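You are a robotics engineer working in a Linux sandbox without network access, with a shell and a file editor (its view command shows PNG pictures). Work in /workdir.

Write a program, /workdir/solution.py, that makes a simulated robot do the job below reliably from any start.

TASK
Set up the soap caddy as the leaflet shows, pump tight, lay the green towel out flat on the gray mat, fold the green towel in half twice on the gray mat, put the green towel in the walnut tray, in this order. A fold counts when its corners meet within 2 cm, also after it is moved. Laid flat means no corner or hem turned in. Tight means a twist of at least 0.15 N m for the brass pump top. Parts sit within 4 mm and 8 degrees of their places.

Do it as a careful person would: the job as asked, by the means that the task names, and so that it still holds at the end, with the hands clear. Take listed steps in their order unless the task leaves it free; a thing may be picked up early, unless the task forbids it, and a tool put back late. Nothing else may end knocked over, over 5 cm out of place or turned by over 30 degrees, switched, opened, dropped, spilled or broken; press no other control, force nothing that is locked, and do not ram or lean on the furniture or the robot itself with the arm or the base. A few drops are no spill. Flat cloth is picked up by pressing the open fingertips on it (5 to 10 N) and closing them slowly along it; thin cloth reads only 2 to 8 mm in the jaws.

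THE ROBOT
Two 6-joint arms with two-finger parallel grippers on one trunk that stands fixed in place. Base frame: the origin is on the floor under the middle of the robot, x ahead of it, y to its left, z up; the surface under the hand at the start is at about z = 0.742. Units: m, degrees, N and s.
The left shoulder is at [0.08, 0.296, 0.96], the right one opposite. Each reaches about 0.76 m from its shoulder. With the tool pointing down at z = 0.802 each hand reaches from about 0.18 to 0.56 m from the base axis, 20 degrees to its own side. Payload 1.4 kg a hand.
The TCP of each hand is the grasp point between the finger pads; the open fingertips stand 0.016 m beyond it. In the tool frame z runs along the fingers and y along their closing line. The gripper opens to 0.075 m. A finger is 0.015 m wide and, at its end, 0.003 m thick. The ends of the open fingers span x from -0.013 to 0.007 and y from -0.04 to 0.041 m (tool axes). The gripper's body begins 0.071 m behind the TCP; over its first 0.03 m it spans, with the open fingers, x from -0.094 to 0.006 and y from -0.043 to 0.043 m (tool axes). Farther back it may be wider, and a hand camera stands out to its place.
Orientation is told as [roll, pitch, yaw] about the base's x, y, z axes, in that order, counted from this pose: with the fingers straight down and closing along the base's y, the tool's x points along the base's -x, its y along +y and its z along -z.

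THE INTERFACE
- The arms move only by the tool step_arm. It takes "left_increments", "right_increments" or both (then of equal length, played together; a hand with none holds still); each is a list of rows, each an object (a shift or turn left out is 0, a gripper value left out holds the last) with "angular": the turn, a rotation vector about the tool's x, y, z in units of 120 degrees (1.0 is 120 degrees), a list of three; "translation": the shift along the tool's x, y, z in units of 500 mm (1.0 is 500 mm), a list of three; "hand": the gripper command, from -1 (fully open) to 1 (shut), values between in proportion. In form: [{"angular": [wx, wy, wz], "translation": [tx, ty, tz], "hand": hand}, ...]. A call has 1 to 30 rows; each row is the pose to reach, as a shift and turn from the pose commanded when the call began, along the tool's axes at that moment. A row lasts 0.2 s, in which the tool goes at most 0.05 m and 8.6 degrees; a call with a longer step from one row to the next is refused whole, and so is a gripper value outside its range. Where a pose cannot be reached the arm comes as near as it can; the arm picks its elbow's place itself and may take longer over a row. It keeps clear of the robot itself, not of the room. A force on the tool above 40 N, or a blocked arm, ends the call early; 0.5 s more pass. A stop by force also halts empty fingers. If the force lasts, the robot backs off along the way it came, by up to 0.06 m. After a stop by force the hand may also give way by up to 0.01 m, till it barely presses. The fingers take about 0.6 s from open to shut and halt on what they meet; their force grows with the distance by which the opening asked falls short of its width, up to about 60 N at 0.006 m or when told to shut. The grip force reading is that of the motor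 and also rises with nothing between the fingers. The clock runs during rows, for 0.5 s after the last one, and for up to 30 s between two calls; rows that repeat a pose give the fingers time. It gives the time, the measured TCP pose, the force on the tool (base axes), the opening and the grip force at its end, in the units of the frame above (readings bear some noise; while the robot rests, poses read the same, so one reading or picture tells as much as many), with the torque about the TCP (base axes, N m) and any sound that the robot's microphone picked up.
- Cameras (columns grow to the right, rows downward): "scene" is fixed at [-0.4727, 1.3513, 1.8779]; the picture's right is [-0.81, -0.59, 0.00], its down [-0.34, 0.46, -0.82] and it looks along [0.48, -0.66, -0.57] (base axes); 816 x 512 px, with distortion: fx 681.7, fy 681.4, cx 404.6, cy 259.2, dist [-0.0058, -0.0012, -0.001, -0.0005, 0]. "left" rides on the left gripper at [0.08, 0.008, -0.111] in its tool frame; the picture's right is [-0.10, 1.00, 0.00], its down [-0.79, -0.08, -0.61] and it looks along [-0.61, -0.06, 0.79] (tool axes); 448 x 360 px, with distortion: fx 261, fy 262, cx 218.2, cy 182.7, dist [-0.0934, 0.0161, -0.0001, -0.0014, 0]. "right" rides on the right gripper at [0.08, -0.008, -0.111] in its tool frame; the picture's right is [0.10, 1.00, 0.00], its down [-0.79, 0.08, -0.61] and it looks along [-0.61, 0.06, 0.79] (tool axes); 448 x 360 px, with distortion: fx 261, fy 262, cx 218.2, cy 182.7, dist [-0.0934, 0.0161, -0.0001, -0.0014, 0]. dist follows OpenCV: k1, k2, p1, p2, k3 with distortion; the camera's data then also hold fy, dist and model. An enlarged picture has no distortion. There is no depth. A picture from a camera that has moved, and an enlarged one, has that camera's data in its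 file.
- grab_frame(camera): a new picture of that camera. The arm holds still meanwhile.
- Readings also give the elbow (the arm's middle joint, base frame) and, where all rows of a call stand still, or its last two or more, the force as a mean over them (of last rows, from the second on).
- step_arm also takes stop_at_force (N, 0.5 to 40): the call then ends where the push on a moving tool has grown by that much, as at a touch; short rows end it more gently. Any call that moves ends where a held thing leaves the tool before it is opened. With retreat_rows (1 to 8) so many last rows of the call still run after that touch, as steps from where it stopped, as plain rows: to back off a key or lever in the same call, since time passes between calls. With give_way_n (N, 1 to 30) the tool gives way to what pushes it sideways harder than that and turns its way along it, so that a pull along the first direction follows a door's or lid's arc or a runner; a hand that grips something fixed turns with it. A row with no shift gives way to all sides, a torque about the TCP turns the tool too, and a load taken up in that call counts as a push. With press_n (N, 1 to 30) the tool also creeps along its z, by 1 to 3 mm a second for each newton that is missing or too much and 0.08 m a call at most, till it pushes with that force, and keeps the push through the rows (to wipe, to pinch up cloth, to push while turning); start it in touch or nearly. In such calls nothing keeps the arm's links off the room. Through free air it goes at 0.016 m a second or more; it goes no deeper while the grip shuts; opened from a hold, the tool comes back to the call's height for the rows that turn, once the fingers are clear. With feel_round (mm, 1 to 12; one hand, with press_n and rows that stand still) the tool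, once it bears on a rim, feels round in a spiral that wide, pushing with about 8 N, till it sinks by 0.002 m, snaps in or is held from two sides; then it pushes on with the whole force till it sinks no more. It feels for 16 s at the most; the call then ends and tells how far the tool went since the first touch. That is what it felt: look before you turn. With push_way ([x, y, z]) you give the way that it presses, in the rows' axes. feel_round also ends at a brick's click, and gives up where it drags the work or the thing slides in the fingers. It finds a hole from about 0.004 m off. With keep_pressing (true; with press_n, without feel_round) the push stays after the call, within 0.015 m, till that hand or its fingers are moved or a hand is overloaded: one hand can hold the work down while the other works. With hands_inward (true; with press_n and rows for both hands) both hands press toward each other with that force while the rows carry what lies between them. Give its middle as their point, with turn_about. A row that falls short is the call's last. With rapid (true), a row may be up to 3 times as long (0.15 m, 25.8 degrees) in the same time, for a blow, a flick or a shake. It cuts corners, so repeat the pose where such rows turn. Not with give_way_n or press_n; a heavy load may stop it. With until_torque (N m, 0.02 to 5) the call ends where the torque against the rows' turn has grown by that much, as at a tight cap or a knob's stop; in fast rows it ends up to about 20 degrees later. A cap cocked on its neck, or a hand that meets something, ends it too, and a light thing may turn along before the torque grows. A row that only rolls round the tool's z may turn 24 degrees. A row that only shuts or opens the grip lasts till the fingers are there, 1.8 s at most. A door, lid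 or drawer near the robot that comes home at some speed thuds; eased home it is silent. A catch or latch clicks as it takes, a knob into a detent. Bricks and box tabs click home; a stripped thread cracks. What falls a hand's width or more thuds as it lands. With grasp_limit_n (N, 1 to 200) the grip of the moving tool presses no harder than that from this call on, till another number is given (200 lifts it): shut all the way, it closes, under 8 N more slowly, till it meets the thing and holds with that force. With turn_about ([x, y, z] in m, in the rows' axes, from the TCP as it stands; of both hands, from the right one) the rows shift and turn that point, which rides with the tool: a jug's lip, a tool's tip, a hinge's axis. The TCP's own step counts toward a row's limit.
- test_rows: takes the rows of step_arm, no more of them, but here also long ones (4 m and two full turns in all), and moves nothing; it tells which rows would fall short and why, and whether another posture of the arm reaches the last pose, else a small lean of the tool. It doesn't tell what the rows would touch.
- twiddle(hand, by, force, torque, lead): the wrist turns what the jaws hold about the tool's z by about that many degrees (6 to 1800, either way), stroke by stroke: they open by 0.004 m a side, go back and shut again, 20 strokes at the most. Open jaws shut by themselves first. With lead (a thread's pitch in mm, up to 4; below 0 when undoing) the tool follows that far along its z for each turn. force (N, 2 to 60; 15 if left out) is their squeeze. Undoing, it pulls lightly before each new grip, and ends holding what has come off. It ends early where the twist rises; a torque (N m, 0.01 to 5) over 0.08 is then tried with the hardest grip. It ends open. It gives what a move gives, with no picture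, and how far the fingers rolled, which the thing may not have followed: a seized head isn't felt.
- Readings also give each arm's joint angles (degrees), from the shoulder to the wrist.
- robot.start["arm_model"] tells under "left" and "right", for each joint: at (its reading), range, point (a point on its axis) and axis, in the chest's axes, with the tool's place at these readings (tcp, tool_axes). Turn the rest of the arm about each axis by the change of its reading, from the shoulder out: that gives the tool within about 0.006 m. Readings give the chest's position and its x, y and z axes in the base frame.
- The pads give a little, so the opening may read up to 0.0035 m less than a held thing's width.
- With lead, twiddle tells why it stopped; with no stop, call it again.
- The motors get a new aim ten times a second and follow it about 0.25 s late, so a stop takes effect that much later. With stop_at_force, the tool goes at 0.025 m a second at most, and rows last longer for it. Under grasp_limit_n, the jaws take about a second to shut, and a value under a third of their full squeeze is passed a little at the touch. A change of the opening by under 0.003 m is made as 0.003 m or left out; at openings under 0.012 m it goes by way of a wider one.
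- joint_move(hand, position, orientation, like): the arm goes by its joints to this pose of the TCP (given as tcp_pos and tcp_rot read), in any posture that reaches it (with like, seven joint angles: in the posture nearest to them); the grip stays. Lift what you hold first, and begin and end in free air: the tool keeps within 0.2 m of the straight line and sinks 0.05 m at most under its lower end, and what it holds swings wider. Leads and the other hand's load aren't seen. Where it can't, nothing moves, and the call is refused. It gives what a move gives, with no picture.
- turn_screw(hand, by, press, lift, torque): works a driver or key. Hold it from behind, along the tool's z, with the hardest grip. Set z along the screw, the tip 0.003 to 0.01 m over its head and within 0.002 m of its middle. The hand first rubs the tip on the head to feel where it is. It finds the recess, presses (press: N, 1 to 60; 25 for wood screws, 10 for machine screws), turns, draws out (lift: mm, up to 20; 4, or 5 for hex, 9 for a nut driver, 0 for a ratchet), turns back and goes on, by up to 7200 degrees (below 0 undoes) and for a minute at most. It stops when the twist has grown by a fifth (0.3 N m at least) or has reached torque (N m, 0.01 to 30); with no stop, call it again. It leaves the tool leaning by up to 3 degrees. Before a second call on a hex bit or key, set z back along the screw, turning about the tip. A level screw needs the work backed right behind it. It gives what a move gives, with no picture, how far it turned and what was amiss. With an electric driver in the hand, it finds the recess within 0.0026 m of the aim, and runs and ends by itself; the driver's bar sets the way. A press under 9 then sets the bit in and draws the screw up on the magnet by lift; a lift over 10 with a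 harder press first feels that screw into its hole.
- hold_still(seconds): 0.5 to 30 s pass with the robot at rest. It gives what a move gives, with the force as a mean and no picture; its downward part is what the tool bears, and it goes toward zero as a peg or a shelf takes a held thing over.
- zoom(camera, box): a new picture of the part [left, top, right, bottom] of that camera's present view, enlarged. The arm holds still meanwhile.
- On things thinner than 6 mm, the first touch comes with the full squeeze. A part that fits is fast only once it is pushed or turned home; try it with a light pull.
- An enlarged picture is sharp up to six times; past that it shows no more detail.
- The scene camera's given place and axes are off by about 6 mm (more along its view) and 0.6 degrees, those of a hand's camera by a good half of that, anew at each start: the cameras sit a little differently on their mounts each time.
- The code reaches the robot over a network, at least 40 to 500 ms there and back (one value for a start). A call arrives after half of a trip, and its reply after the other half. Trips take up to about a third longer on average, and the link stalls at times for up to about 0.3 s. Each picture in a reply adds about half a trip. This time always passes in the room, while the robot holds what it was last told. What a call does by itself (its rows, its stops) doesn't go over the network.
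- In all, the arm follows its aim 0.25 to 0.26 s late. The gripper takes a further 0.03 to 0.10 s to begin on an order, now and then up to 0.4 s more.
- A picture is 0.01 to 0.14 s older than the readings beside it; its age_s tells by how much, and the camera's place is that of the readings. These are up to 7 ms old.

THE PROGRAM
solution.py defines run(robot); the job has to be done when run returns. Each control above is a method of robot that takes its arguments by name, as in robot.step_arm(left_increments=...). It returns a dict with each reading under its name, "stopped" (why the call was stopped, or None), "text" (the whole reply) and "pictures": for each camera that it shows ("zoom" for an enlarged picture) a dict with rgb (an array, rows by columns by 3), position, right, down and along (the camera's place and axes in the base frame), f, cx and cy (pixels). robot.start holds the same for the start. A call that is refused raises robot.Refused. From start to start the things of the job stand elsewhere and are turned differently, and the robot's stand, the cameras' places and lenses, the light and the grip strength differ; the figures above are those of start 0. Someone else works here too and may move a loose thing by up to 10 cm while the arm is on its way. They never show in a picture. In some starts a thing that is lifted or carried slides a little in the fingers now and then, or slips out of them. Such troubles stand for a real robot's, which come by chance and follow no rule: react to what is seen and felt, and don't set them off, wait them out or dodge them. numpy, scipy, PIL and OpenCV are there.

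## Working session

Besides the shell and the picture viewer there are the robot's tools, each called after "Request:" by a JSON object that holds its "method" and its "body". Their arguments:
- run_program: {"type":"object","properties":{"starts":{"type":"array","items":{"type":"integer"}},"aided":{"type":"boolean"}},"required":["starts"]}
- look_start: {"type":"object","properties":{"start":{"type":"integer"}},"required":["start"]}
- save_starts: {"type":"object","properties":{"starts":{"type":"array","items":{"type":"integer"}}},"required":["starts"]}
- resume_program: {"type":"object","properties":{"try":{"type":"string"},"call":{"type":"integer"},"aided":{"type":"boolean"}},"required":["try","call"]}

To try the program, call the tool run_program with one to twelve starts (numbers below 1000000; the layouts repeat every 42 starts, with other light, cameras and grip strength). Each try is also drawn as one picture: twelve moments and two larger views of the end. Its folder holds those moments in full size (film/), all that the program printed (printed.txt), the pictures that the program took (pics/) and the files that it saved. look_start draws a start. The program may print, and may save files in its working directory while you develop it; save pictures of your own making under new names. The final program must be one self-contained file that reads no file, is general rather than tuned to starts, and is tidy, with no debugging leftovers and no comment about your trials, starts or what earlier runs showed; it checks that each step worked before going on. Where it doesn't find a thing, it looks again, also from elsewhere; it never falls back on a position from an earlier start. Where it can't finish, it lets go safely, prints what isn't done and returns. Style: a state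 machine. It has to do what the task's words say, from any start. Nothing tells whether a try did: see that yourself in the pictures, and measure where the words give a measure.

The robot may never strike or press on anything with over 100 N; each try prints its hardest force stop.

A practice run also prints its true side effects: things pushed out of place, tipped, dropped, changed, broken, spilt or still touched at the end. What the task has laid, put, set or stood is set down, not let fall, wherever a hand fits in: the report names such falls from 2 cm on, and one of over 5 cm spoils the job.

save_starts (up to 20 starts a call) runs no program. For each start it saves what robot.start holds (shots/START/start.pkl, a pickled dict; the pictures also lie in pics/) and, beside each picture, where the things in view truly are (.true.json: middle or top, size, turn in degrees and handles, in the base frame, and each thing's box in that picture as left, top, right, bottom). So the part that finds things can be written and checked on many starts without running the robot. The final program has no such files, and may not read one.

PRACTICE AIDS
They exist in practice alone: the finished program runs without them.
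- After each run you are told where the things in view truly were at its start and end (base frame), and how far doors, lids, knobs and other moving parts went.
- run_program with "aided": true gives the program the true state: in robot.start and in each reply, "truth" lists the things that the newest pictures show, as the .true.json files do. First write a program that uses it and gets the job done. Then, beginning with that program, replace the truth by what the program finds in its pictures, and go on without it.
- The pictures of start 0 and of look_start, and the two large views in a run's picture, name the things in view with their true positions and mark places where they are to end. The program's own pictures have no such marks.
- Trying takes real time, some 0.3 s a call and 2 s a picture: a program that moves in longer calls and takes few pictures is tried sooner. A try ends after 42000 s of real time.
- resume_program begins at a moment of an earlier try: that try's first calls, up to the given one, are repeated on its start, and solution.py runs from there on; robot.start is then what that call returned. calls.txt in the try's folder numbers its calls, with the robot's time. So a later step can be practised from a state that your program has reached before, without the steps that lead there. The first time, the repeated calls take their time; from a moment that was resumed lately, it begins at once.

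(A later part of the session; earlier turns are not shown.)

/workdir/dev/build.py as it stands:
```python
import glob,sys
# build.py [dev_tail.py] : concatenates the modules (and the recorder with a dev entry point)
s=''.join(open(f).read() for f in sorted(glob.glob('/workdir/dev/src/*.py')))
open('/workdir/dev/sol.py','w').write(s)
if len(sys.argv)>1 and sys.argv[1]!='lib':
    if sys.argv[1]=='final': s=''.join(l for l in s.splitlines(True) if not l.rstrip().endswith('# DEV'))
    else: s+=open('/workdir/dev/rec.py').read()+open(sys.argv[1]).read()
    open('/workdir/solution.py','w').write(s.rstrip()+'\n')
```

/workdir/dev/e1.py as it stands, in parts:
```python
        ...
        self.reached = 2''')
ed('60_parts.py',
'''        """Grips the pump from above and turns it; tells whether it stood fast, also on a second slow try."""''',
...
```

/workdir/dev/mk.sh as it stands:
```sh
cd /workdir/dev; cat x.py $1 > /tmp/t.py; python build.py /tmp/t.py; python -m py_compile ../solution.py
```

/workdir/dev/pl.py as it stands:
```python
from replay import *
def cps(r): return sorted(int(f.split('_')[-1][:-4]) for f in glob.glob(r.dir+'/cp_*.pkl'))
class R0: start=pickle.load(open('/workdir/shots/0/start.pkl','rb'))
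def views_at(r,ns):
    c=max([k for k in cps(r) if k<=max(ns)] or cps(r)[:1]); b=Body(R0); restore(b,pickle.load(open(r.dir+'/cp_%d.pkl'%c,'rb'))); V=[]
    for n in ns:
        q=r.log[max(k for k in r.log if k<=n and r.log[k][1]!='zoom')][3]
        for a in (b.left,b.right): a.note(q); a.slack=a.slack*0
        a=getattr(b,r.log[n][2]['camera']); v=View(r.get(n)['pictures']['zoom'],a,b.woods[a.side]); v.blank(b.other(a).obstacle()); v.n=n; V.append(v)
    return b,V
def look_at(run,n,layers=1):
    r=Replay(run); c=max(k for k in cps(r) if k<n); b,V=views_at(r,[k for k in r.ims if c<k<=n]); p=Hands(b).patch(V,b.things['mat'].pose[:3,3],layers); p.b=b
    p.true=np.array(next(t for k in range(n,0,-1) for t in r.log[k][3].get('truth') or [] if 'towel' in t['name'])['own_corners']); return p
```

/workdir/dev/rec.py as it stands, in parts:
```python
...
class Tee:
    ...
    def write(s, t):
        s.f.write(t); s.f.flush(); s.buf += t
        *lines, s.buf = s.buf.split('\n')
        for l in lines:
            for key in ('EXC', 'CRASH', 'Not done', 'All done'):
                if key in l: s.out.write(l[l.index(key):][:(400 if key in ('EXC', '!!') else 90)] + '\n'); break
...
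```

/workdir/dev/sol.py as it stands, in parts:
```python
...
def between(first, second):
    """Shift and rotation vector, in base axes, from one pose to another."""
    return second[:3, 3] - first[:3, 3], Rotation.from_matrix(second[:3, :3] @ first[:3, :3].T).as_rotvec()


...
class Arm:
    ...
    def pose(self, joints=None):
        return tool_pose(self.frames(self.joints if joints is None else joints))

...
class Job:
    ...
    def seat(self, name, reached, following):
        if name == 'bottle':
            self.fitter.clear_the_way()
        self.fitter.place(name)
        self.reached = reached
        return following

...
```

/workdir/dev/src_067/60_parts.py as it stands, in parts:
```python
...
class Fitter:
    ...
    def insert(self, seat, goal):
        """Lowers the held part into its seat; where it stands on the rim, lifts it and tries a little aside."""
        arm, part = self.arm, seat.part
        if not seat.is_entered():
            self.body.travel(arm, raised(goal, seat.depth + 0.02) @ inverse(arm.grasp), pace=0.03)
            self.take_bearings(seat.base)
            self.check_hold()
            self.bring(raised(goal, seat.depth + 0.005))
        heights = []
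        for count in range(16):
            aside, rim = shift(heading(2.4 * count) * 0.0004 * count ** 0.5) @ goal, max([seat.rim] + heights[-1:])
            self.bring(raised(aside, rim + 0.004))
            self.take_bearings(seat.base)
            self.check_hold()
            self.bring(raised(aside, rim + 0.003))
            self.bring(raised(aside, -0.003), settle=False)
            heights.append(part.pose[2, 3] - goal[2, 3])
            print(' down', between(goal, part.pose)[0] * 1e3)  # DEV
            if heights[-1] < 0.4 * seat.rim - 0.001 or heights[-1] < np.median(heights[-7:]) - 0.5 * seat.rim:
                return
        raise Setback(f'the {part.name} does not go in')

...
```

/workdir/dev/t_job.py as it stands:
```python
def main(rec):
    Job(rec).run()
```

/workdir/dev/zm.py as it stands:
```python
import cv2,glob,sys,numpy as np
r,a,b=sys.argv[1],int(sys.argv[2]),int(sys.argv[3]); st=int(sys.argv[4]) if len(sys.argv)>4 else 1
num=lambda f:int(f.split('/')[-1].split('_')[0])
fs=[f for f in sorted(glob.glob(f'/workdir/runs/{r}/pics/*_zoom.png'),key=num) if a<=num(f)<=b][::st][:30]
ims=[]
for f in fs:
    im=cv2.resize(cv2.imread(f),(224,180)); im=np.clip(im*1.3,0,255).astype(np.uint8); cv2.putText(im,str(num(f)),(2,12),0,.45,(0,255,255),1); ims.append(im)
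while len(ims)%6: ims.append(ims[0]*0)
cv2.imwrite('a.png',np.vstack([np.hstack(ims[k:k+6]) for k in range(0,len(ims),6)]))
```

View /workdir/dev/a.png

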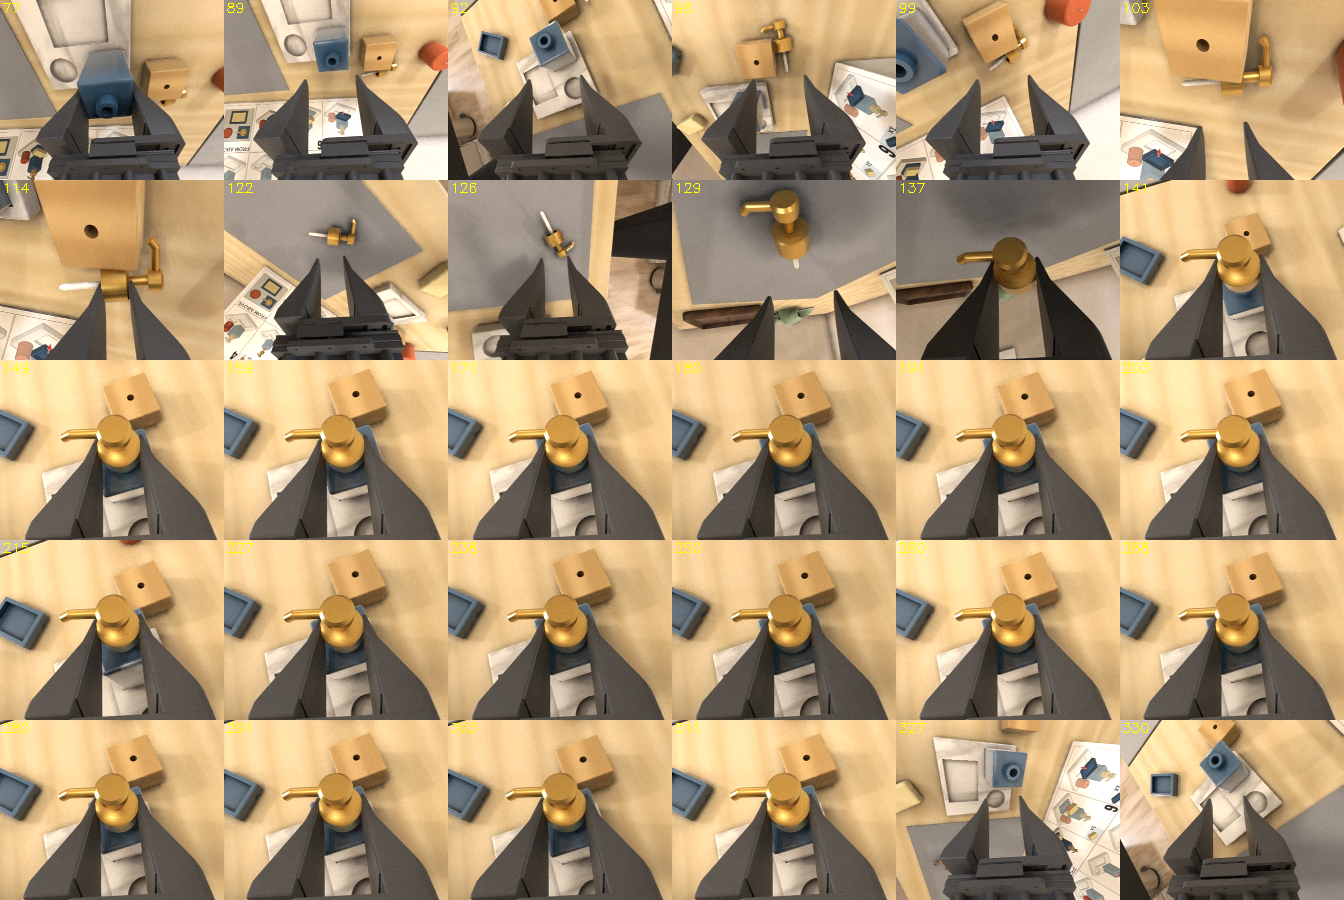

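```bash
cd /workdir/dev && cat h3.py; python h3.py 066 | cut -c1-260; python h3.py 064 | cut -c1-260
```

```text
from pl import *
import re
# true axis offsets of the pump at each push
for d in sorted(sum((glob.glob(f'/workdir/runs/{a}_*') for a in sys.argv[1:]),[])):
    txt=open(d+'/out.txt').read(); m=re.search(r'== seat the pump call (\d+).*?\n(.*?)== \D+ call (\d+)',txt,re.S)
    if not m: continue
    L={e[0]:e for e in read_log(d.split('/')[-1])}; out=[]; b=Body(R0); zooms=0
    for n in range(int(m[1])+1,int(m[3])+1):
        e=L[n]
        if e[1]=='zoom': continue
        T={t['name'].split()[-1]:t for t in e[3].get('truth') or []}; rows=e[2].get('left_increments')
        if 'top' not in T or 'bottle' not in T or not rows: continue
        b.left.note(e[3]); p=forward('left',b.left.joints); v=p[:3,:3]@rows[-1]['translation']*500
        c=np.array(T['top']['centre']); off=(c-heading(T['top']['yaw']*DEG)*.0092-T['bottle']['centre'])*1e3
        if len(rows)>=3 and v[2]<-6 and v[2]>-28 and norm(off[:2])<8 and c[2]<.847 and b.left.width<.031 and rows[-1]['hand']==1: out.append('%.1f,%.1f,%d/%d'%(off[0],off[1],c[2]*1e3-838,T['top'].get('tilt',0))); J=b.left.joints; sl=np.arccos(-p[2,2])/DEG; cam=bearing(p[:3,0])/DEG
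    print(d.split('/')[-1].replace('_start',' '),m[2].count(' down '),'slant %d cam %d j5 %d'%(sl,cam,J[4]/DEG),' '.join(out[:7]))
066 296 6 slant 51 cam -80 j5 48 -0.9,-1.4,5/1 -1.9,-0.4,5/1 3.1,0.6,5/1 2.1,0.6,5/1 0.1,0.6,3/1 0.1,0.6,0/0
066 297 3 slant 6 cam -157 j5 -2 0.5,1.5,4/0 -0.6,1.6,4/0 -0.6,-0.4,0/0
066 300 2 slant 78 cam 137 j5 64 1.9,-0.3,5/1 -0.2,-0.2,0/0
066 302 1 slant 55 cam -66 j5 51 0.0,0.9,1/1
066 303 0 slant 55 cam -66 j5 51 
066 304 1 slant 60 cam -56 j5 54 0.0,-0.6,0/0
066 305 3 slant 53 cam -65 j5 52 -1.2,1.7,5/2 -1.2,2.0,5/2 -1.2,1.0,2/2
066 306 5 slant 62 cam -63 j5 62 1.1,0.6,5/2 1.1,1.6,5/3 2.1,0.6,5/2 1.1,-1.4,6/3 0.1,0.6,1/3
066 309 2 slant 55 cam -78 j5 54 0.8,1.2,4/1 -0.2,0.2,1/1
066 310 10 slant 53 cam 89 j5 -47 -0.2,2.3,5/1 0.8,-0.5,0/0 0.8,0.5,0/0 0.8,0.5,1/1 -1.2,2.5,5/1 1.8,-1.5,5/1 -1.2,3.5,5/1
066 312 5 slant 53 cam 77 j5 -49 1.0,-0.5,0/0 -0.0,-0.6,1/0 -0.0,-0.6,1/0 -0.0,0.4,0/0 1.0,-0.6,0/0
066 313 1 slant 53 cam -45 j5 50 -0.0,0.5,0/0
064 252 1 slant 72 cam -110 j5 -68 0.3,-0.7,0/1
064 253 3 slant 54 cam -71 j5 46 -1.9,-1.2,5/1 1.0,0.9,3/1 0.1,-0.2,0/0
064 256 3 slant 53 cam 109 j5 -49 -1.8,1.0,5/1 -1.8,1.0,5/1 0.2,-0.2,1/1
064 257 2 slant 74 cam 158 j5 30 -1.6,0.6,5/1 -0.8,-0.2,1/1
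064 259 2 slant 78 cam -93 j5 -64 3.0,-0.9,5/1
064 265 1 slant 55 cam 91 j5 -50 -0.2,-0.7,1/1
064 266 1 slant 80 cam 150 j5 26 0.1,-0.8,0/0
064 269 1 slant 55 cam -59 j5 52 -0.9,0.6,1/1
064 271 12 slant 57 cam -55 j5 53 2.0,0.5,5/1 1.0,1.4,5/2 3.0,1.4,6/2 2.0,0.4,6/2 1.1,-0.7,5/2 3.2,0.1,4/2 1.2,1.1,5/2
064 272 1 slant 52 cam 91 j5 -49 0.8,-0.7,0/0
064 275 6 slant 7 cam -164 j5 -1 -1.1,0.2,4/1 -3.1,0.2,4/0 -2.1,-1.8,4/1 -0.1,1.4,5/1 -1.1,-0.8,4/1 -0.1,0.2,0/1
064 289 2 slant 53 cam -99 j5 45 1.2,-0.5,4/1 0.2,0.5,1/1
```

```bash
cd /workdir/dev && for r in 310 312; do sed -n '/== seat the pump/,/== tighten/p' ../runs/066_start$r/out.txt | cut -c1-150; done; for r in ../runs/06[46]_*; do sed -n '/== seat the pump/,/== tighten/p' $r/out.txt | grep -o "down \[.*\]" | awk '{gsub(/[\[\]]/," "); printf "%s ", $4} END{printf "| "}'; done
```

```text
== seat the pump call 98 t=130 cpu=28
confirm pump 0.83 0.83 [-0.4  1.5  1.2] [-0.   0.2 -0.1 23.2]
plan pump 2.5 1.4 True
confirm pump 0.71 [ 0.3  0.2 -0.2 -5.1]
confirm pump 0.67 [-0.7  0.2 -0.3 -2.1]
 grip 0.029 H 0.63 [ 0.9  0.3 -9.7] B 0.07 2 H 0.54 [ 0.3 -0.3  1.4] r28 r5 B 0.11 2 H 0.51 [ 0.3 -0.2  2.1] r5 r3 down [0.1 2.6 4.8]
 r5 B 0.1 2 H 0.51 [ 0.2 -0.1  5.2] r4 r3 down [0.8 0.1 1.1]
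 r5 B 0.09 3 H 0.54 [-0.3  0.5  2.3] r4 r3 down [0.2 0.7 0.8]
 r5 B 0.06 3 H 0.52 [ 0.4 -0.2  5.6] r5 r3 down [1.1 0.5 1.5]
 r4 B -0.01 2 H 0.53 [-0.  -0.1  0. ] r3 r3 down [-1.4  2.5  4.9]
 r6 B 0.06 3 H 0.5 [-0.1  0.3 -0.8] r5 r3 down [2.8 1.3 5. ]
 r6 B 0.09 2 H 0.5 [ 0.1 -0.2 -0.7] r5 r3 down [-1.   2.8  5.5]
 r6 B 0.09 2 H 0.5 [-0.  -0.  -0.4] r5 r3 down [-1.2  1.8  5.2]
 r6 B 0.0 3 H 0.48 [-0.   0.  -0.9] r5 r3 down [1.5 0.5 4.8]
 r5 B 0.08 3 H 0.48 [ 0.  -0.1  1. ] r4 r3 down [0.2 0.2 1.2]
caddy 0.87 [-0.3 -1.2  3.1] confirm pump 0.64 0.64 [0.  0.5 0.2] [ -0.3   0.3   0.  -21.7]
 filled True [-0.3  0.3  0. ] [-0.2 -0.9  0. ]
== tighten the pump call 231 t=251 cpu=33
== seat the pump call 79 t=141 cpu=27
confirm pump 0.82 0.81 [ -0.8  -6.4 -20.8] [ 1.1  0.7 -0.2 16.2]
plan pump 3.6 0.7 False
confirm pump 0.71 [-1.5 -0.1  0.2  5.9]
confirm pump 0.68 [0.7 0.4 0.2 0.6]
 grip 0.0289 H 0.46 [ 0.3  0.4 11.7] H 0.54 [0.2 0.5 5.9] r4confirm pump 0.75 0.75 [0.2 3.1 0.6] [ 4.1 -1.1  0.1 14. ]
plan pump 2.3 1.0 True
confirm pump 0.64 [-0.4 -0.8 -0.7 -1.8]
confirm pump 0.65 [ 0.   0.   0.  -6.8]
 grip 0.0285 H 0.57 [-0.1  0.1 -4. ] B 0.1 2 H 0.58 [-0.  -0.2 -3.8] r28 r6 B 0.06 3 H 0.54 [ 0.   0.  -0.5] r5 r3 down [ 0.1 -0.6  1.2]
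 r5 B 0.06 4 H 0.56 [ 0.  -0.   1.9] r5 r3 down [-0.4  1.2  0.9]
 r6 B 0.06 5 H 0.56 [ 0.  -0.   0.8] r5 r3 down [-0.3 -0.9  1.3]
 r6 B 0.0 4 H 0.56 [0.1 0.1 1.7] r5 r3 down [-0.4  0.2  1.2]
 r5 B 0.0 5 H 0.56 [-0.1 -0.  -1.1] r5 r3 down [-1.   0.1  0.4]
caddy 0.81 [-0.3 -0.1  0.1] confirm pump 0.67 0.67 [-0.1 -0.3  1. ] [-0.6  0.3 -0.  12.9]
 filled True [-0.6  0.3  0. ] [-0.4  0.5  0. ]
== tighten the pump call 177 t=280 cpu=33
-1.8 | 3.3 1.8 -0.9 | 3.4 3.9 -0.8 | 3.1 -1.3 | 3.9 -0.9 | -0.4 | -1.3 | -2.3 | 2.9 3.3 4.9 5.1 4.7 3.6 5.7 6.2 6.7 6.9 7.9 8.2 -2.2 | -1.1 | 1.5 2.5 2. 2.3 1.8 -2. | 1.7 -1.1 | 2.4 2.3 2.8 1.8 1. -2.3 | 2.2 1.9 -2.4 | 1.8 -2.8 | -2.2 | 4.1 4. -0.2 | -0.4 | 2.8 3.1 0.4 | 1.2 1.8 1.6 2.1 -1.5 | 3.3 -0.3 | 4.8 1.1 0.8 1.5 4.9 5. 5.5 5.2 4.8 1.2 | 1.2 0.9 1.3 1.2 0.4 | 0.3 | 
```

```bash
cd /workdir/dev && python - <<'E'
def sub(f,a,b):
    s=open('src/'+f).read(); assert s.count(a)==1,(f,a); open('src/'+f,'w').write(s.replace(a,b))
sub('60_parts.py','''            heights.append(part.pose[2, 3] - goal[2, 3])
            print(' down', between(goal, part.pose)[0] * 1e3)  # DEV
            if heights[-1] < 0.4 * seat.rim - 0.001 or heights[-1] < np.median(heights[-7:]) - 0.5 * seat.rim:
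                return
''','''            on_rim = np.median([height for height in heights if height < 2.5 * seat.rim][-5:] or [0.0])
            heights.append(part.pose[2, 3] - goal[2, 3])
            print(' down', between(goal, part.pose)[0] * 1e3)  # DEV
            if heights[-1] < max(seat.rim - 0.001, on_rim) - 0.6 * seat.rim:
                return
''')
E
grep -c . ../runs/067_start319/calls.txt; python zm.py 067_start319 470 900 5
```

```text
1022
```

View /workdir/dev/a.png

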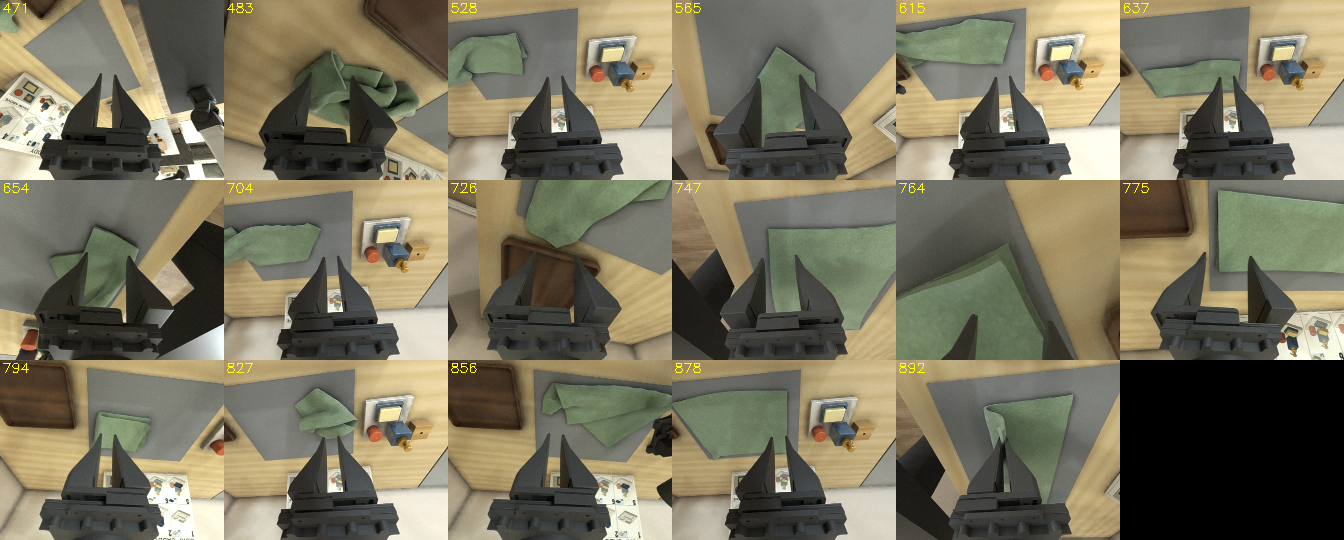

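```bash
cd /workdir/dev && sh mk.sh t_job.py && cp -r src src_077
python - <<'E'
import numpy as np
m=np.eye(4); print((m@[np.eye(4),np.eye(4)]).shape)
E
```

```text
(2, 4, 4)
```

Request:
{"method": "run_program", "body": {"starts": [328,329,330,332,333,339,355,357,358,361,366,368], "aided": true}}

```text
start 328: the program ran to its end; ended at 1694 s after 943 calls; force stops 0; side effects: none; picture: runs/077_start328/film.png
truly, at the start (base frame, m): square soap bottle middle [0.358, 0.435, 0.785], turned 1.0 degrees; votive candle middle [0.262, 0.396, 0.765], turned -94.0 degrees; soap dish middle [0.515, 0.539, 0.749], turned -38.0 degrees; guest soap middle [0.259, 0.248, 0.751], turned 10.0 degrees; brass pump top middle [0.434, 0.537, 0.755], turned -86.0 degrees; green towel middle [0.576, -0.346, 0.76], its own corners [[0.579, -0.255, 0.743], [0.521, -0.35, 0.743], [0.52, -0.412, 0.767], [0.639, -0.258, 0.743]], 35% lying open; gray mat top [0.405, 0.005, 0.742], turned -90.0 degrees; walnut tray top [0.349, -0.35, 0.746], turned -81.0 degrees; marble soap caddy middle [0.4, 0.31, 0.751], turned -90.0 degrees; walnut tray middle [0.349, -0.35, 0.751], turned -81.0 degrees; pump stand middle [0.449, 0.433, 0.76], turned -90.0 degrees
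truly, at the end (base frame, m): square soap bottle middle [0.431, 0.344, 0.793], turned -1.0 degrees; votive candle middle [0.432, 0.273, 0.779], turned -142.0 degrees; soap dish middle [0.366, 0.309, 0.765], turned 91.0 degrees; guest soap middle [0.366, 0.31, 0.776], turned -89.0 degrees; brass pump top middle [0.44, 0.342, 0.831], turned -16.0 degrees; green towel middle [0.357, -0.36, 0.758], its own corners [[0.404, -0.265, 0.754], [0.406, -0.265, 0.762], [0.411, -0.277, 0.768], [0.404, -0.267, 0.749]], 26% lying open; gray mat top [0.405, 0.005, 0.742], turned -90.0 degrees; walnut tray top [0.349, -0.35, 0.746], turned -81.0 degrees; walnut tray middle [0.349, -0.35, 0.751], turned -81.0 degrees; marble soap caddy middle [0.399, 0.31, 0.751], turned -89.0 degrees; pump stand middle [0.449, 0.433, 0.76], turned -90.0 degrees; soap caddy leaflet middle [0.728, 0.228, 0.873], turned -90.0 degrees
All done

start 329: the program ran to its end; ended at 1287 s after 752 calls; force stops 0; side effects: none; picture: runs/077_start329/film.png
truly, at the start (base frame, m): square soap bottle middle [0.402, 0.458, 0.785], turned -46.0 degrees; votive candle middle [0.305, 0.272, 0.765], turned -77.0 degrees; soap dish middle [0.324, 0.361, 0.749], turned -1.0 degrees; guest soap middle [0.312, 0.207, 0.751], turned -5.0 degrees; brass pump top middle [0.554, 0.462, 0.755], turned -5.0 degrees; green towel middle [0.635, -0.404, 0.759], its own corners [[0.626, -0.314, 0.743], [0.583, -0.415, 0.743], [0.587, -0.484, 0.765], [0.705, -0.315, 0.743]], 33% lying open; gray mat top [0.455, -0.045, 0.742], turned -90.0 degrees; marble soap caddy middle [0.45, 0.26, 0.751], turned -90.0 degrees; pump stand middle [0.499, 0.383, 0.76], turned -90.0 degrees; walnut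 tray middle [0.416, -0.408, 0.751], turned -86.0 degrees; soap caddy leaflet middle [0.75, 0.229, 0.873], turned -92.0 degrees
truly, at the end (base frame, m): square soap bottle middle [0.483, 0.294, 0.793], turned -91.0 degrees; votive candle middle [0.483, 0.222, 0.779], turned -127.0 degrees; soap dish middle [0.418, 0.26, 0.765], turned -90.0 degrees; guest soap middle [0.418, 0.26, 0.776], turned -90.0 degrees; brass pump top middle [0.489, 0.288, 0.831], turned -45.0 degrees; green towel middle [0.421, -0.415, 0.758], its own corners [[0.483, -0.337, 0.767], [0.474, -0.325, 0.749], [0.475, -0.323, 0.754], [0.478, -0.322, 0.765]], 27% lying open; gray mat top [0.455, -0.045, 0.742], turned -90.0 degrees; walnut tray top [0.416, -0.408, 0.746], turned -86.0 degrees; marble soap caddy middle [0.45, 0.26, 0.751], turned -90.0 degrees; walnut tray middle [0.416, -0.408, 0.751], turned -86.0 degrees; pump stand middle [0.499, 0.383, 0.76], turned -90.0 degrees
All done

start 330: the program ran to its end; ended at 1195 s after 648 calls; force stops 0; side effects: none; picture: runs/077_start330/film.png
truly, at the start (base frame, m): square soap bottle middle [0.458, 0.564, 0.785], turned -78.0 degrees; votive candle middle [0.304, 0.376, 0.765], turned -90.0 degrees; soap dish middle [0.313, 0.466, 0.749], turned -21.0 degrees; guest soap middle [0.324, 0.317, 0.751], turned -1.0 degrees; brass pump top middle [0.707, 0.431, 0.755], turned -150.0 degrees; green towel middle [0.613, -0.348, 0.759], its own corners [[0.642, -0.263, 0.743], [0.561, -0.337, 0.743], [0.553, -0.39, 0.783], [0.707, -0.274, 0.743]], 34% lying open; gray mat top [0.455, 0.055, 0.742], turned -90.0 degrees; walnut tray top [0.379, -0.308, 0.746], turned -85.0 degrees; marble soap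 caddy middle [0.45, 0.36, 0.751], turned -90.0 degrees; walnut tray middle [0.379, -0.308, 0.751], turned -85.0 degrees; pump stand middle [0.499, 0.483, 0.76], turned -90.0 degrees
truly, at the end (base frame, m): square soap bottle middle [0.483, 0.394, 0.793], turned -91.0 degrees; votive candle middle [0.483, 0.322, 0.779], turned -142.0 degrees; soap dish middle [0.418, 0.36, 0.765], turned -90.0 degrees; guest soap middle [0.419, 0.358, 0.776], turned -90.0 degrees; brass pump top middle [0.475, 0.39, 0.831], turned -150.0 degrees; green towel middle [0.384, -0.313, 0.759], its own corners [[0.436, -0.223, 0.755], [0.436, -0.219, 0.762], [0.443, -0.234, 0.768], [0.432, -0.219, 0.749]], 26% lying open; gray mat top [0.455, 0.055, 0.742], turned -90.0 degrees; walnut tray top [0.379, -0.308, 0.746], turned -85.0 degrees; walnut tray middle [0.379, -0.308, 0.751], turned -85.0 degrees; marble soap caddy middle [0.45, 0.36, 0.751], turned -90.0 degrees; pump stand middle [0.499, 0.483, 0.76], turned -90.0 degrees
All done

start 332: the program ran to its end; ended at 1249 s after 677 calls; force stops 0; side effects: none; picture: runs/077_start332/film.png
truly, at the start (base frame, m): square soap bottle middle [0.649, 0.5, 0.785], turned 161.0 degrees; votive candle middle [0.374, 0.325, 0.765], turned 21.0 degrees; soap dish middle [0.366, 0.411, 0.749], turned 6.0 degrees; guest soap middle [0.369, 0.252, 0.751], turned -4.0 degrees; brass pump top middle [0.443, 0.498, 0.755], turned 91.0 degrees; green towel middle [0.711, -0.374, 0.759], its own corners [[0.702, -0.285, 0.743], [0.655, -0.388, 0.743], [0.688, -0.441, 0.777], [0.753, -0.27, 0.743]], 34% lying open; gray mat top [0.505, 0.005, 0.742], turned -90.0 degrees; walnut tray top [0.463, -0.346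, 0.746], turned -85.0 degrees; walnut tray middle [0.463, -0.346, 0.751], turned -85.0 degrees; pump stand middle [0.549, 0.433, 0.76], turned -90.0 degrees; marble soap caddy middle [0.5, 0.31, 0.751], turned -90.0 degrees
truly, at the end (base frame, m): square soap bottle middle [0.533, 0.344, 0.793], turned 179.0 degrees; votive candle middle [0.532, 0.273, 0.779], turned -38.0 degrees; soap dish middle [0.468, 0.31, 0.765], turned -90.0 degrees; guest soap middle [0.467, 0.31, 0.776], turned -90.0 degrees; brass pump top middle [0.538, 0.336, 0.831], turned -57.0 degrees; green towel middle [0.469, -0.334, 0.759], its own corners [[0.522, -0.241, 0.749], [0.521, -0.256, 0.772], [0.523, -0.248, 0.761], [0.523, -0.239, 0.755]], 26% lying open; gray mat top [0.505, 0.005, 0.742], turned -90.0 degrees; walnut tray top [0.463, -0.346, 0.746], turned -85.0 degrees; walnut tray middle [0.463, -0.346, 0.751], turned -85.0 degrees; marble soap caddy middle [0.5, 0.31, 0.751], turned -90.0 degrees; pump stand middle [0.549, 0.433, 0.76], turned -90.0 degrees
Not done: towel neatly in the tray

start 333: the program ran to its end; ended at 936 s after 631 calls; force stops 0; side effects: none; picture: runs/077_start333/film.png
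truly, at the start (base frame, m): square soap bottle middle [0.229, 0.662, 0.785], turned -5.0 degrees; votive candle middle [0.221, 0.473, 0.765], turned -93.0 degrees; soap dish middle [0.242, 0.585, 0.749], turned -12.0 degrees; guest soap middle [0.21, 0.4, 0.751], turned 13.0 degrees; brass pump top middle [0.505, 0.511, 0.759], turned -128.0 degrees; green towel middle [0.548, -0.214, 0.759], its own corners [[0.513, -0.127, 0.743], [0.497, -0.239, 0.743], [0.525, -0.322, 0.765], [0.603, -0.108, 0.743]], 34% lying open; gray mat top [0.355, 0.155, 0.742], turned -90.0 degrees; walnut tray top [0.32, -0.202, 0.746], turned -85.0 degrees; marble soap caddy middle [0.35, 0.46, 0.751], turned -90.0 degrees; walnut tray middle [0.32, -0.202, 0.751], turned -85.0 degrees; pump stand middle [0.491, 0.474, 0.76], turned -113.0 degrees
truly, at the end (base frame, m): square soap bottle middle [0.383, 0.494, 0.793], turned -91.0 degrees; votive candle middle [0.384, 0.423, 0.779], turned -147.0 degrees; soap dish middle [0.318, 0.46, 0.765], turned -91.0 degrees; guest soap middle [0.317, 0.46, 0.776], turned -91.0 degrees; brass pump top middle [0.376, 0.489, 0.831], turned -145.0 degrees; green towel middle [0.328, -0.201, 0.758], its own corners [[0.389, -0.123, 0.772], [0.391, -0.119, 0.749], [0.392, -0.117, 0.754], [0.389, -0.113, 0.759]], 26% lying open; gray mat top [0.355, 0.155, 0.742], turned -90.0 degrees; walnut tray top [0.32, -0.205, 0.746], turned -86.0 degrees; walnut tray middle [0.32, -0.205, 0.751], turned -86.0 degrees; marble soap caddy middle [0.35, 0.46, 0.751], turned -90.0 degrees; pump stand middle [0.491, 0.473, 0.76], turned -113.0 degrees; soap caddy leaflet middle [0.699, 0.286, 0.873], turned -95.0 degrees
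All done

start 339: the program ran to its end; ended at 905 s after 579 calls; force stops 0; side effects: none; picture: runs/077_start339/film.png
truly, at the start (base frame, m): square soap bottle middle [0.317, 0.604, 0.785], turned -43.0 degrees; votive candle middle [0.236, 0.513, 0.765], turned -90.0 degrees; soap dish middle [0.413, 0.559, 0.749], turned -70.0 degrees; guest soap middle [0.205, 0.641, 0.751], turned 151.0 degrees; brass pump top middle [0.533, 0.527, 0.784], turned -17.0 degrees; green towel middle [0.538, -0.296, 0.76], its own corners [[0.531, -0.191, 0.743], [0.48, -0.298, 0.743], [0.46, -0.419, 0.774], [0.618, -0.216, 0.745]], 38% lying open; gray mat top [0.355, 0.105, 0.742], turned -90.0 degrees; walnut tray top [0.301, -0.278, 0.746], turned -105.0 degrees; marble soap caddy middle [0.35, 0.41, 0.751], turned -90.0 degrees; walnut tray middle [0.301, -0.278, 0.751], turned -105.0 degrees; pump stand middle [0.524, 0.53, 0.76], turned -107.0 degrees; soap caddy leaflet middle [0.664, 0.21, 0.873], turned -77.0 degrees
truly, at the end (base frame, m): square soap bottle middle [0.383, 0.444, 0.793], turned -90.0 degrees; votive candle middle [0.383, 0.373, 0.779], turned -146.0 degrees; soap dish middle [0.318, 0.41, 0.765], turned 90.0 degrees; guest soap middle [0.317, 0.409, 0.776], turned 90.0 degrees; brass pump top middle [0.39, 0.451, 0.831], turned 47.0 degrees; green towel middle [0.31, -0.271, 0.759], its own corners [[0.394, -0.221, 0.766], [0.394, -0.205, 0.749], [0.391, -0.208, 0.755], [0.395, -0.209, 0.763]], 26% lying open; gray mat top [0.355, 0.105, 0.742], turned -90.0 degrees; walnut tray top [0.301, -0.278, 0.746], turned -105.0 degrees; walnut tray middle [0.301, -0.278, 0.751], turned -105.0 degrees; marble soap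 caddy middle [0.35, 0.41, 0.751], turned -90.0 degrees; soap caddy leaflet middle [0.665, 0.21, 0.873], turned -77.0 degrees; pump stand middle [0.522, 0.528, 0.76], turned -107.0 degrees
All done

start 355: the program ran to its end; ended at 1106 s after 695 calls; force stops 0; side effects: none; picture: runs/077_start355/film.png
truly, at the start (base frame, m): square soap bottle middle [0.176, 0.631, 0.785], turned 9.0 degrees; votive candle middle [0.294, 0.575, 0.765], turned 88.0 degrees; soap dish middle [0.206, 0.536, 0.749], turned 12.0 degrees; guest soap middle [0.236, 0.412, 0.751], turned 1.0 degrees; brass pump top middle [0.351, 0.57, 0.759], turned -7.0 degrees; green towel middle [0.53, -0.187, 0.762], its own corners [[0.528, -0.093, 0.743], [0.472, -0.185, 0.743], [0.465, -0.245, 0.766], [0.588, -0.112, 0.743]], 33% lying open; gray mat top [0.355, 0.155, 0.742], turned -90.0 degrees; walnut tray top [0.294, -0.233, 0.746], turned -74.0 degrees; pump stand middle [0.399, 0.583, 0.76], turned -90.0 degrees; marble soap caddy middle [0.35, 0.46, 0.751], turned -90.0 degrees; walnut tray middle [0.294, -0.233, 0.751], turned -74.0 degrees
truly, at the end (base frame, m): square soap bottle middle [0.383, 0.494, 0.793], turned -91.0 degrees; votive candle middle [0.384, 0.423, 0.779], turned 29.0 degrees; soap dish middle [0.318, 0.461, 0.765], turned -90.0 degrees; guest soap middle [0.316, 0.46, 0.776], turned -90.0 degrees; brass pump top middle [0.376, 0.489, 0.831], turned -146.0 degrees; green towel middle [0.306, -0.239, 0.758], its own corners [[0.348, -0.141, 0.755], [0.344, -0.139, 0.765], [0.349, -0.15, 0.771], [0.346, -0.143, 0.749]], 26% lying open; gray mat top [0.355, 0.155, 0.742], turned -90.0 degrees; walnut tray top [0.294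, -0.233, 0.746], turned -74.0 degrees; walnut tray middle [0.294, -0.233, 0.751], turned -74.0 degrees; marble soap caddy middle [0.35, 0.46, 0.751], turned -90.0 degrees; pump stand middle [0.399, 0.583, 0.76], turned -90.0 degrees; soap caddy leaflet middle [0.695, 0.258, 0.873], turned -90.0 degrees
All done

start 357: the program ran to its end; ended at 1199 s after 715 calls; force stops 0; side effects: none; picture: runs/077_start357/film.png
truly, at the start (base frame, m): square soap bottle middle [0.692, 0.431, 0.785], turned 5.0 degrees; votive candle middle [0.384, 0.33, 0.765], turned -102.0 degrees; soap dish middle [0.362, 0.415, 0.749], turned -8.0 degrees; guest soap middle [0.358, 0.251, 0.751], turned 3.0 degrees; brass pump top middle [0.47, 0.453, 0.755], turned -52.0 degrees; green towel middle [0.63, -0.358, 0.758], its own corners [[0.615, -0.262, 0.743], [0.58, -0.37, 0.743], [0.583, -0.458, 0.763], [0.69, -0.251, 0.743]], 34% lying open; gray mat top [0.505, 0.005, 0.742], turned -90.0 degrees; walnut tray top [0.421, -0.377, 0.746], turned -98.0 degrees; marble soap caddy middle [0.5, 0.31, 0.751], turned -90.0 degrees; walnut tray middle [0.421, -0.377, 0.751], turned -98.0 degrees; pump stand middle [0.549, 0.433, 0.76], turned -90.0 degrees
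truly, at the end (base frame, m): square soap bottle middle [0.533, 0.344, 0.793], turned -1.0 degrees; votive candle middle [0.533, 0.272, 0.779], turned -123.0 degrees; soap dish middle [0.468, 0.31, 0.765], turned -90.0 degrees; guest soap middle [0.467, 0.31, 0.776], turned -90.0 degrees; brass pump top middle [0.524, 0.343, 0.831], turned -176.0 degrees; green towel middle [0.43, -0.377, 0.759], its own corners [[0.497, -0.309, 0.767], [0.504, -0.299, 0.749], [0.504, -0.299, 0.755], [0.498, -0.301, 0.76]], 26% lying open; gray mat top [0.505, 0.005, 0.742], turned -90.0 degrees; walnut tray top [0.421, -0.377, 0.746], turned -98.0 degrees; walnut tray middle [0.421, -0.377, 0.751], turned -98.0 degrees; marble soap caddy middle [0.5, 0.31, 0.751], turned -90.0 degrees; pump stand middle [0.549, 0.433, 0.76], turned -90.0 degrees
All done

start 358: the program ran to its end; ended at 1208 s after 737 calls; force stops 0; side effects: none; picture: runs/077_start358/film.png
truly, at the start (base frame, m): square soap bottle middle [0.431, 0.474, 0.785], turned 154.0 degrees; votive candle middle [0.531, 0.501, 0.765], turned -5.0 degrees; soap dish middle [0.327, 0.409, 0.749], turned 138.0 degrees; guest soap middle [0.306, 0.226, 0.751], turned 25.0 degrees; brass pump top middle [0.552, 0.393, 0.755], turned -173.0 degrees; green towel middle [0.604, -0.465, 0.76], its own corners [[0.601, -0.357, 0.743], [0.552, -0.466, 0.743], [0.525, -0.601, 0.754], [0.682, -0.384, 0.743]], 38% lying open; gray mat top [0.455, -0.045, 0.742], turned -90.0 degrees; walnut tray top [0.384, -0.411, 0.746], turned -80.0 degrees; pump stand middle [0.516, 0.382, 0.76], turned -90.0 degrees; marble soap caddy middle [0.45, 0.26, 0.751], turned -90.0 degrees; walnut tray middle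 [0.384, -0.411, 0.751], turned -80.0 degrees
truly, at the end (base frame, m): square soap bottle middle [0.483, 0.294, 0.793], turned 89.0 degrees; votive candle middle [0.483, 0.222, 0.779], turned -96.0 degrees; soap dish middle [0.417, 0.259, 0.765], turned 90.0 degrees; guest soap middle [0.416, 0.26, 0.776], turned -90.0 degrees; brass pump top middle [0.492, 0.292, 0.831], turned -11.0 degrees; green towel middle [0.389, -0.413, 0.759], its own corners [[0.423, -0.314, 0.76], [0.426, -0.314, 0.754], [0.429, -0.318, 0.749], [0.425, -0.321, 0.771]], 26% lying open; gray mat top [0.455, -0.045, 0.742], turned -90.0 degrees; walnut tray top [0.384, -0.411, 0.746], turned -80.0 degrees; marble soap caddy middle [0.45, 0.26, 0.751], turned -90.0 degrees; walnut tray middle [0.384, -0.411, 0.751], turned -80.0 degrees; pump stand middle [0.514, 0.382, 0.76], turned -88.0 degrees
All done

start 361: the program ran to its end; ended at 1533 s after 864 calls; force stops 0; side effects: none; picture: runs/077_start361/film.png
truly, at the start (base frame, m): square soap bottle middle [0.273, 0.539, 0.785], turned 72.0 degrees; votive candle middle [0.259, 0.463, 0.765], turned -108.0 degrees; soap dish middle [0.359, 0.638, 0.749], turned 141.0 degrees; guest soap middle [0.243, 0.357, 0.751], turned 1.0 degrees; brass pump top middle [0.539, 0.515, 0.755], turned -65.0 degrees; green towel middle [0.55, -0.257, 0.761], its own corners [[0.522, -0.164, 0.743], [0.488, -0.275, 0.743], [0.529, -0.305, 0.786], [0.589, -0.159, 0.743]], 35% lying open; gray mat top [0.405, 0.105, 0.742], turned -90.0 degrees; walnut tray top [0.339, -0.244, 0.746], turned -85.0 degrees; walnut tray middle [0.339, -0.244, 0.751], turned -85.0 degrees; marble soap caddy middle [0.4, 0.41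, 0.751], turned -90.0 degrees; pump stand middle [0.449, 0.533, 0.76], turned -90.0 degrees
truly, at the end (base frame, m): square soap bottle middle [0.433, 0.444, 0.793], turned -1.0 degrees; votive candle middle [0.433, 0.373, 0.779], turned -141.0 degrees; soap dish middle [0.368, 0.41, 0.765], turned 90.0 degrees; guest soap middle [0.368, 0.41, 0.776], turned -90.0 degrees; brass pump top middle [0.425, 0.44, 0.831], turned -154.0 degrees; green towel middle [0.336, -0.256, 0.759], its own corners [[0.383, -0.162, 0.749], [0.386, -0.171, 0.771], [0.377, -0.158, 0.762], [0.384, -0.163, 0.756]], 26% lying open; gray mat top [0.405, 0.105, 0.742], turned -90.0 degrees; walnut tray top [0.337, -0.253, 0.746], turned -86.0 degrees; walnut tray middle [0.337, -0.253, 0.751], turned -86.0 degrees; marble soap caddy middle [0.4, 0.41, 0.751], turned -90.0 degrees; pump stand middle [0.449, 0.533, 0.76], turned -90.0 degrees
All done

start 366: the program ran to its end; ended at 1628 s after 940 calls; force stops 0; side effects: none; picture: runs/077_start366/film.png
truly, at the start (base frame, m): square soap bottle middle [0.461, 0.659, 0.785], turned -119.0 degrees; votive candle middle [0.306, 0.636, 0.765], turned -6.0 degrees; soap dish middle [0.315, 0.554, 0.749], turned 0.0 degrees; guest soap middle [0.308, 0.441, 0.751], turned -32.0 degrees; brass pump top middle [0.6, 0.509, 0.755], turned 55.0 degrees; green towel middle [0.595, -0.207, 0.757], its own corners [[0.562, -0.124, 0.746], [0.517, -0.233, 0.743], [0.583, -0.356, 0.743], [0.702, -0.163, 0.743]], 41% lying open; gray mat top [0.455, 0.155, 0.742], turned -90.0 degrees; walnut tray top [0.424, -0.212, 0.746], turned -92.0 degrees; marble soap caddy middle [0.45, 0.46, 0.751], turned -90.0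 degrees; walnut tray middle [0.424, -0.212, 0.751], turned -92.0 degrees; pump stand middle [0.499, 0.583, 0.76], turned -90.0 degrees
truly, at the end (base frame, m): square soap bottle middle [0.483, 0.494, 0.793], turned 179.0 degrees; votive candle middle [0.483, 0.423, 0.779], turned -137.0 degrees; soap dish middle [0.418, 0.46, 0.765], turned -89.0 degrees; guest soap middle [0.417, 0.461, 0.776], turned 91.0 degrees; brass pump top middle [0.49, 0.488, 0.831], turned -40.0 degrees; green towel middle [0.416, -0.217, 0.758], its own corners [[0.463, -0.125, 0.749], [0.468, -0.136, 0.768], [0.463, -0.121, 0.76], [0.47, -0.125, 0.755]], 26% lying open; gray mat top [0.455, 0.155, 0.742], turned -90.0 degrees; walnut tray top [0.424, -0.212, 0.746], turned -92.0 degrees; walnut tray middle [0.424, -0.212, 0.751], turned -92.0 degrees; marble soap caddy middle [0.45, 0.46, 0.751], turned -90.0 degrees; pump stand middle [0.499, 0.583, 0.76], turned -90.0 degrees
All done

start 368: the program ran to its end; ended at 880 s after 581 calls; force stops 0; side effects: none; picture: runs/077_start368/film.png
truly, at the start (base frame, m): square soap bottle middle [0.292, 0.58, 0.785], turned 96.0 degrees; votive candle middle [0.413, 0.565, 0.765], turned -151.0 degrees; soap dish middle [0.332, 0.482, 0.749], turned 8.0 degrees; guest soap middle [0.31, 0.33, 0.751], turned 15.0 degrees; brass pump top middle [0.609, 0.504, 0.755], turned 75.0 degrees; green towel middle [0.622, -0.305, 0.759], its own corners [[0.647, -0.226, 0.743], [0.568, -0.295, 0.743], [0.542, -0.355, 0.761], [0.727, -0.235, 0.743]], 32% lying open; gray mat top [0.455, 0.055, 0.742], turned -90.0 degrees; walnut tray top [0.385, -0.319, 0.746], turned -75.0 degrees; pump stand middle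 [0.499, 0.483, 0.76], turned -90.0 degrees; walnut tray middle [0.385, -0.319, 0.751], turned -75.0 degrees; marble soap caddy middle [0.45, 0.36, 0.751], turned -90.0 degrees
truly, at the end (base frame, m): square soap bottle middle [0.483, 0.394, 0.793], turned 89.0 degrees; votive candle middle [0.484, 0.322, 0.779], turned 148.0 degrees; soap dish middle [0.418, 0.36, 0.765], turned -90.0 degrees; guest soap middle [0.417, 0.361, 0.776], turned 90.0 degrees; brass pump top middle [0.49, 0.388, 0.831], turned -38.0 degrees; green towel middle [0.392, -0.325, 0.758], its own corners [[0.44, -0.231, 0.754], [0.443, -0.228, 0.764], [0.447, -0.24, 0.77], [0.439, -0.234, 0.749]], 26% lying open; gray mat top [0.455, 0.055, 0.742], turned -90.0 degrees; walnut tray top [0.385, -0.319, 0.746], turned -75.0 degrees; walnut tray middle [0.385, -0.319, 0.751], turned -75.0 degrees; marble soap caddy middle [0.45, 0.36, 0.751], turned -90.0 degrees; pump stand middle [0.499, 0.483, 0.76], turned -90.0 degrees
All done
```

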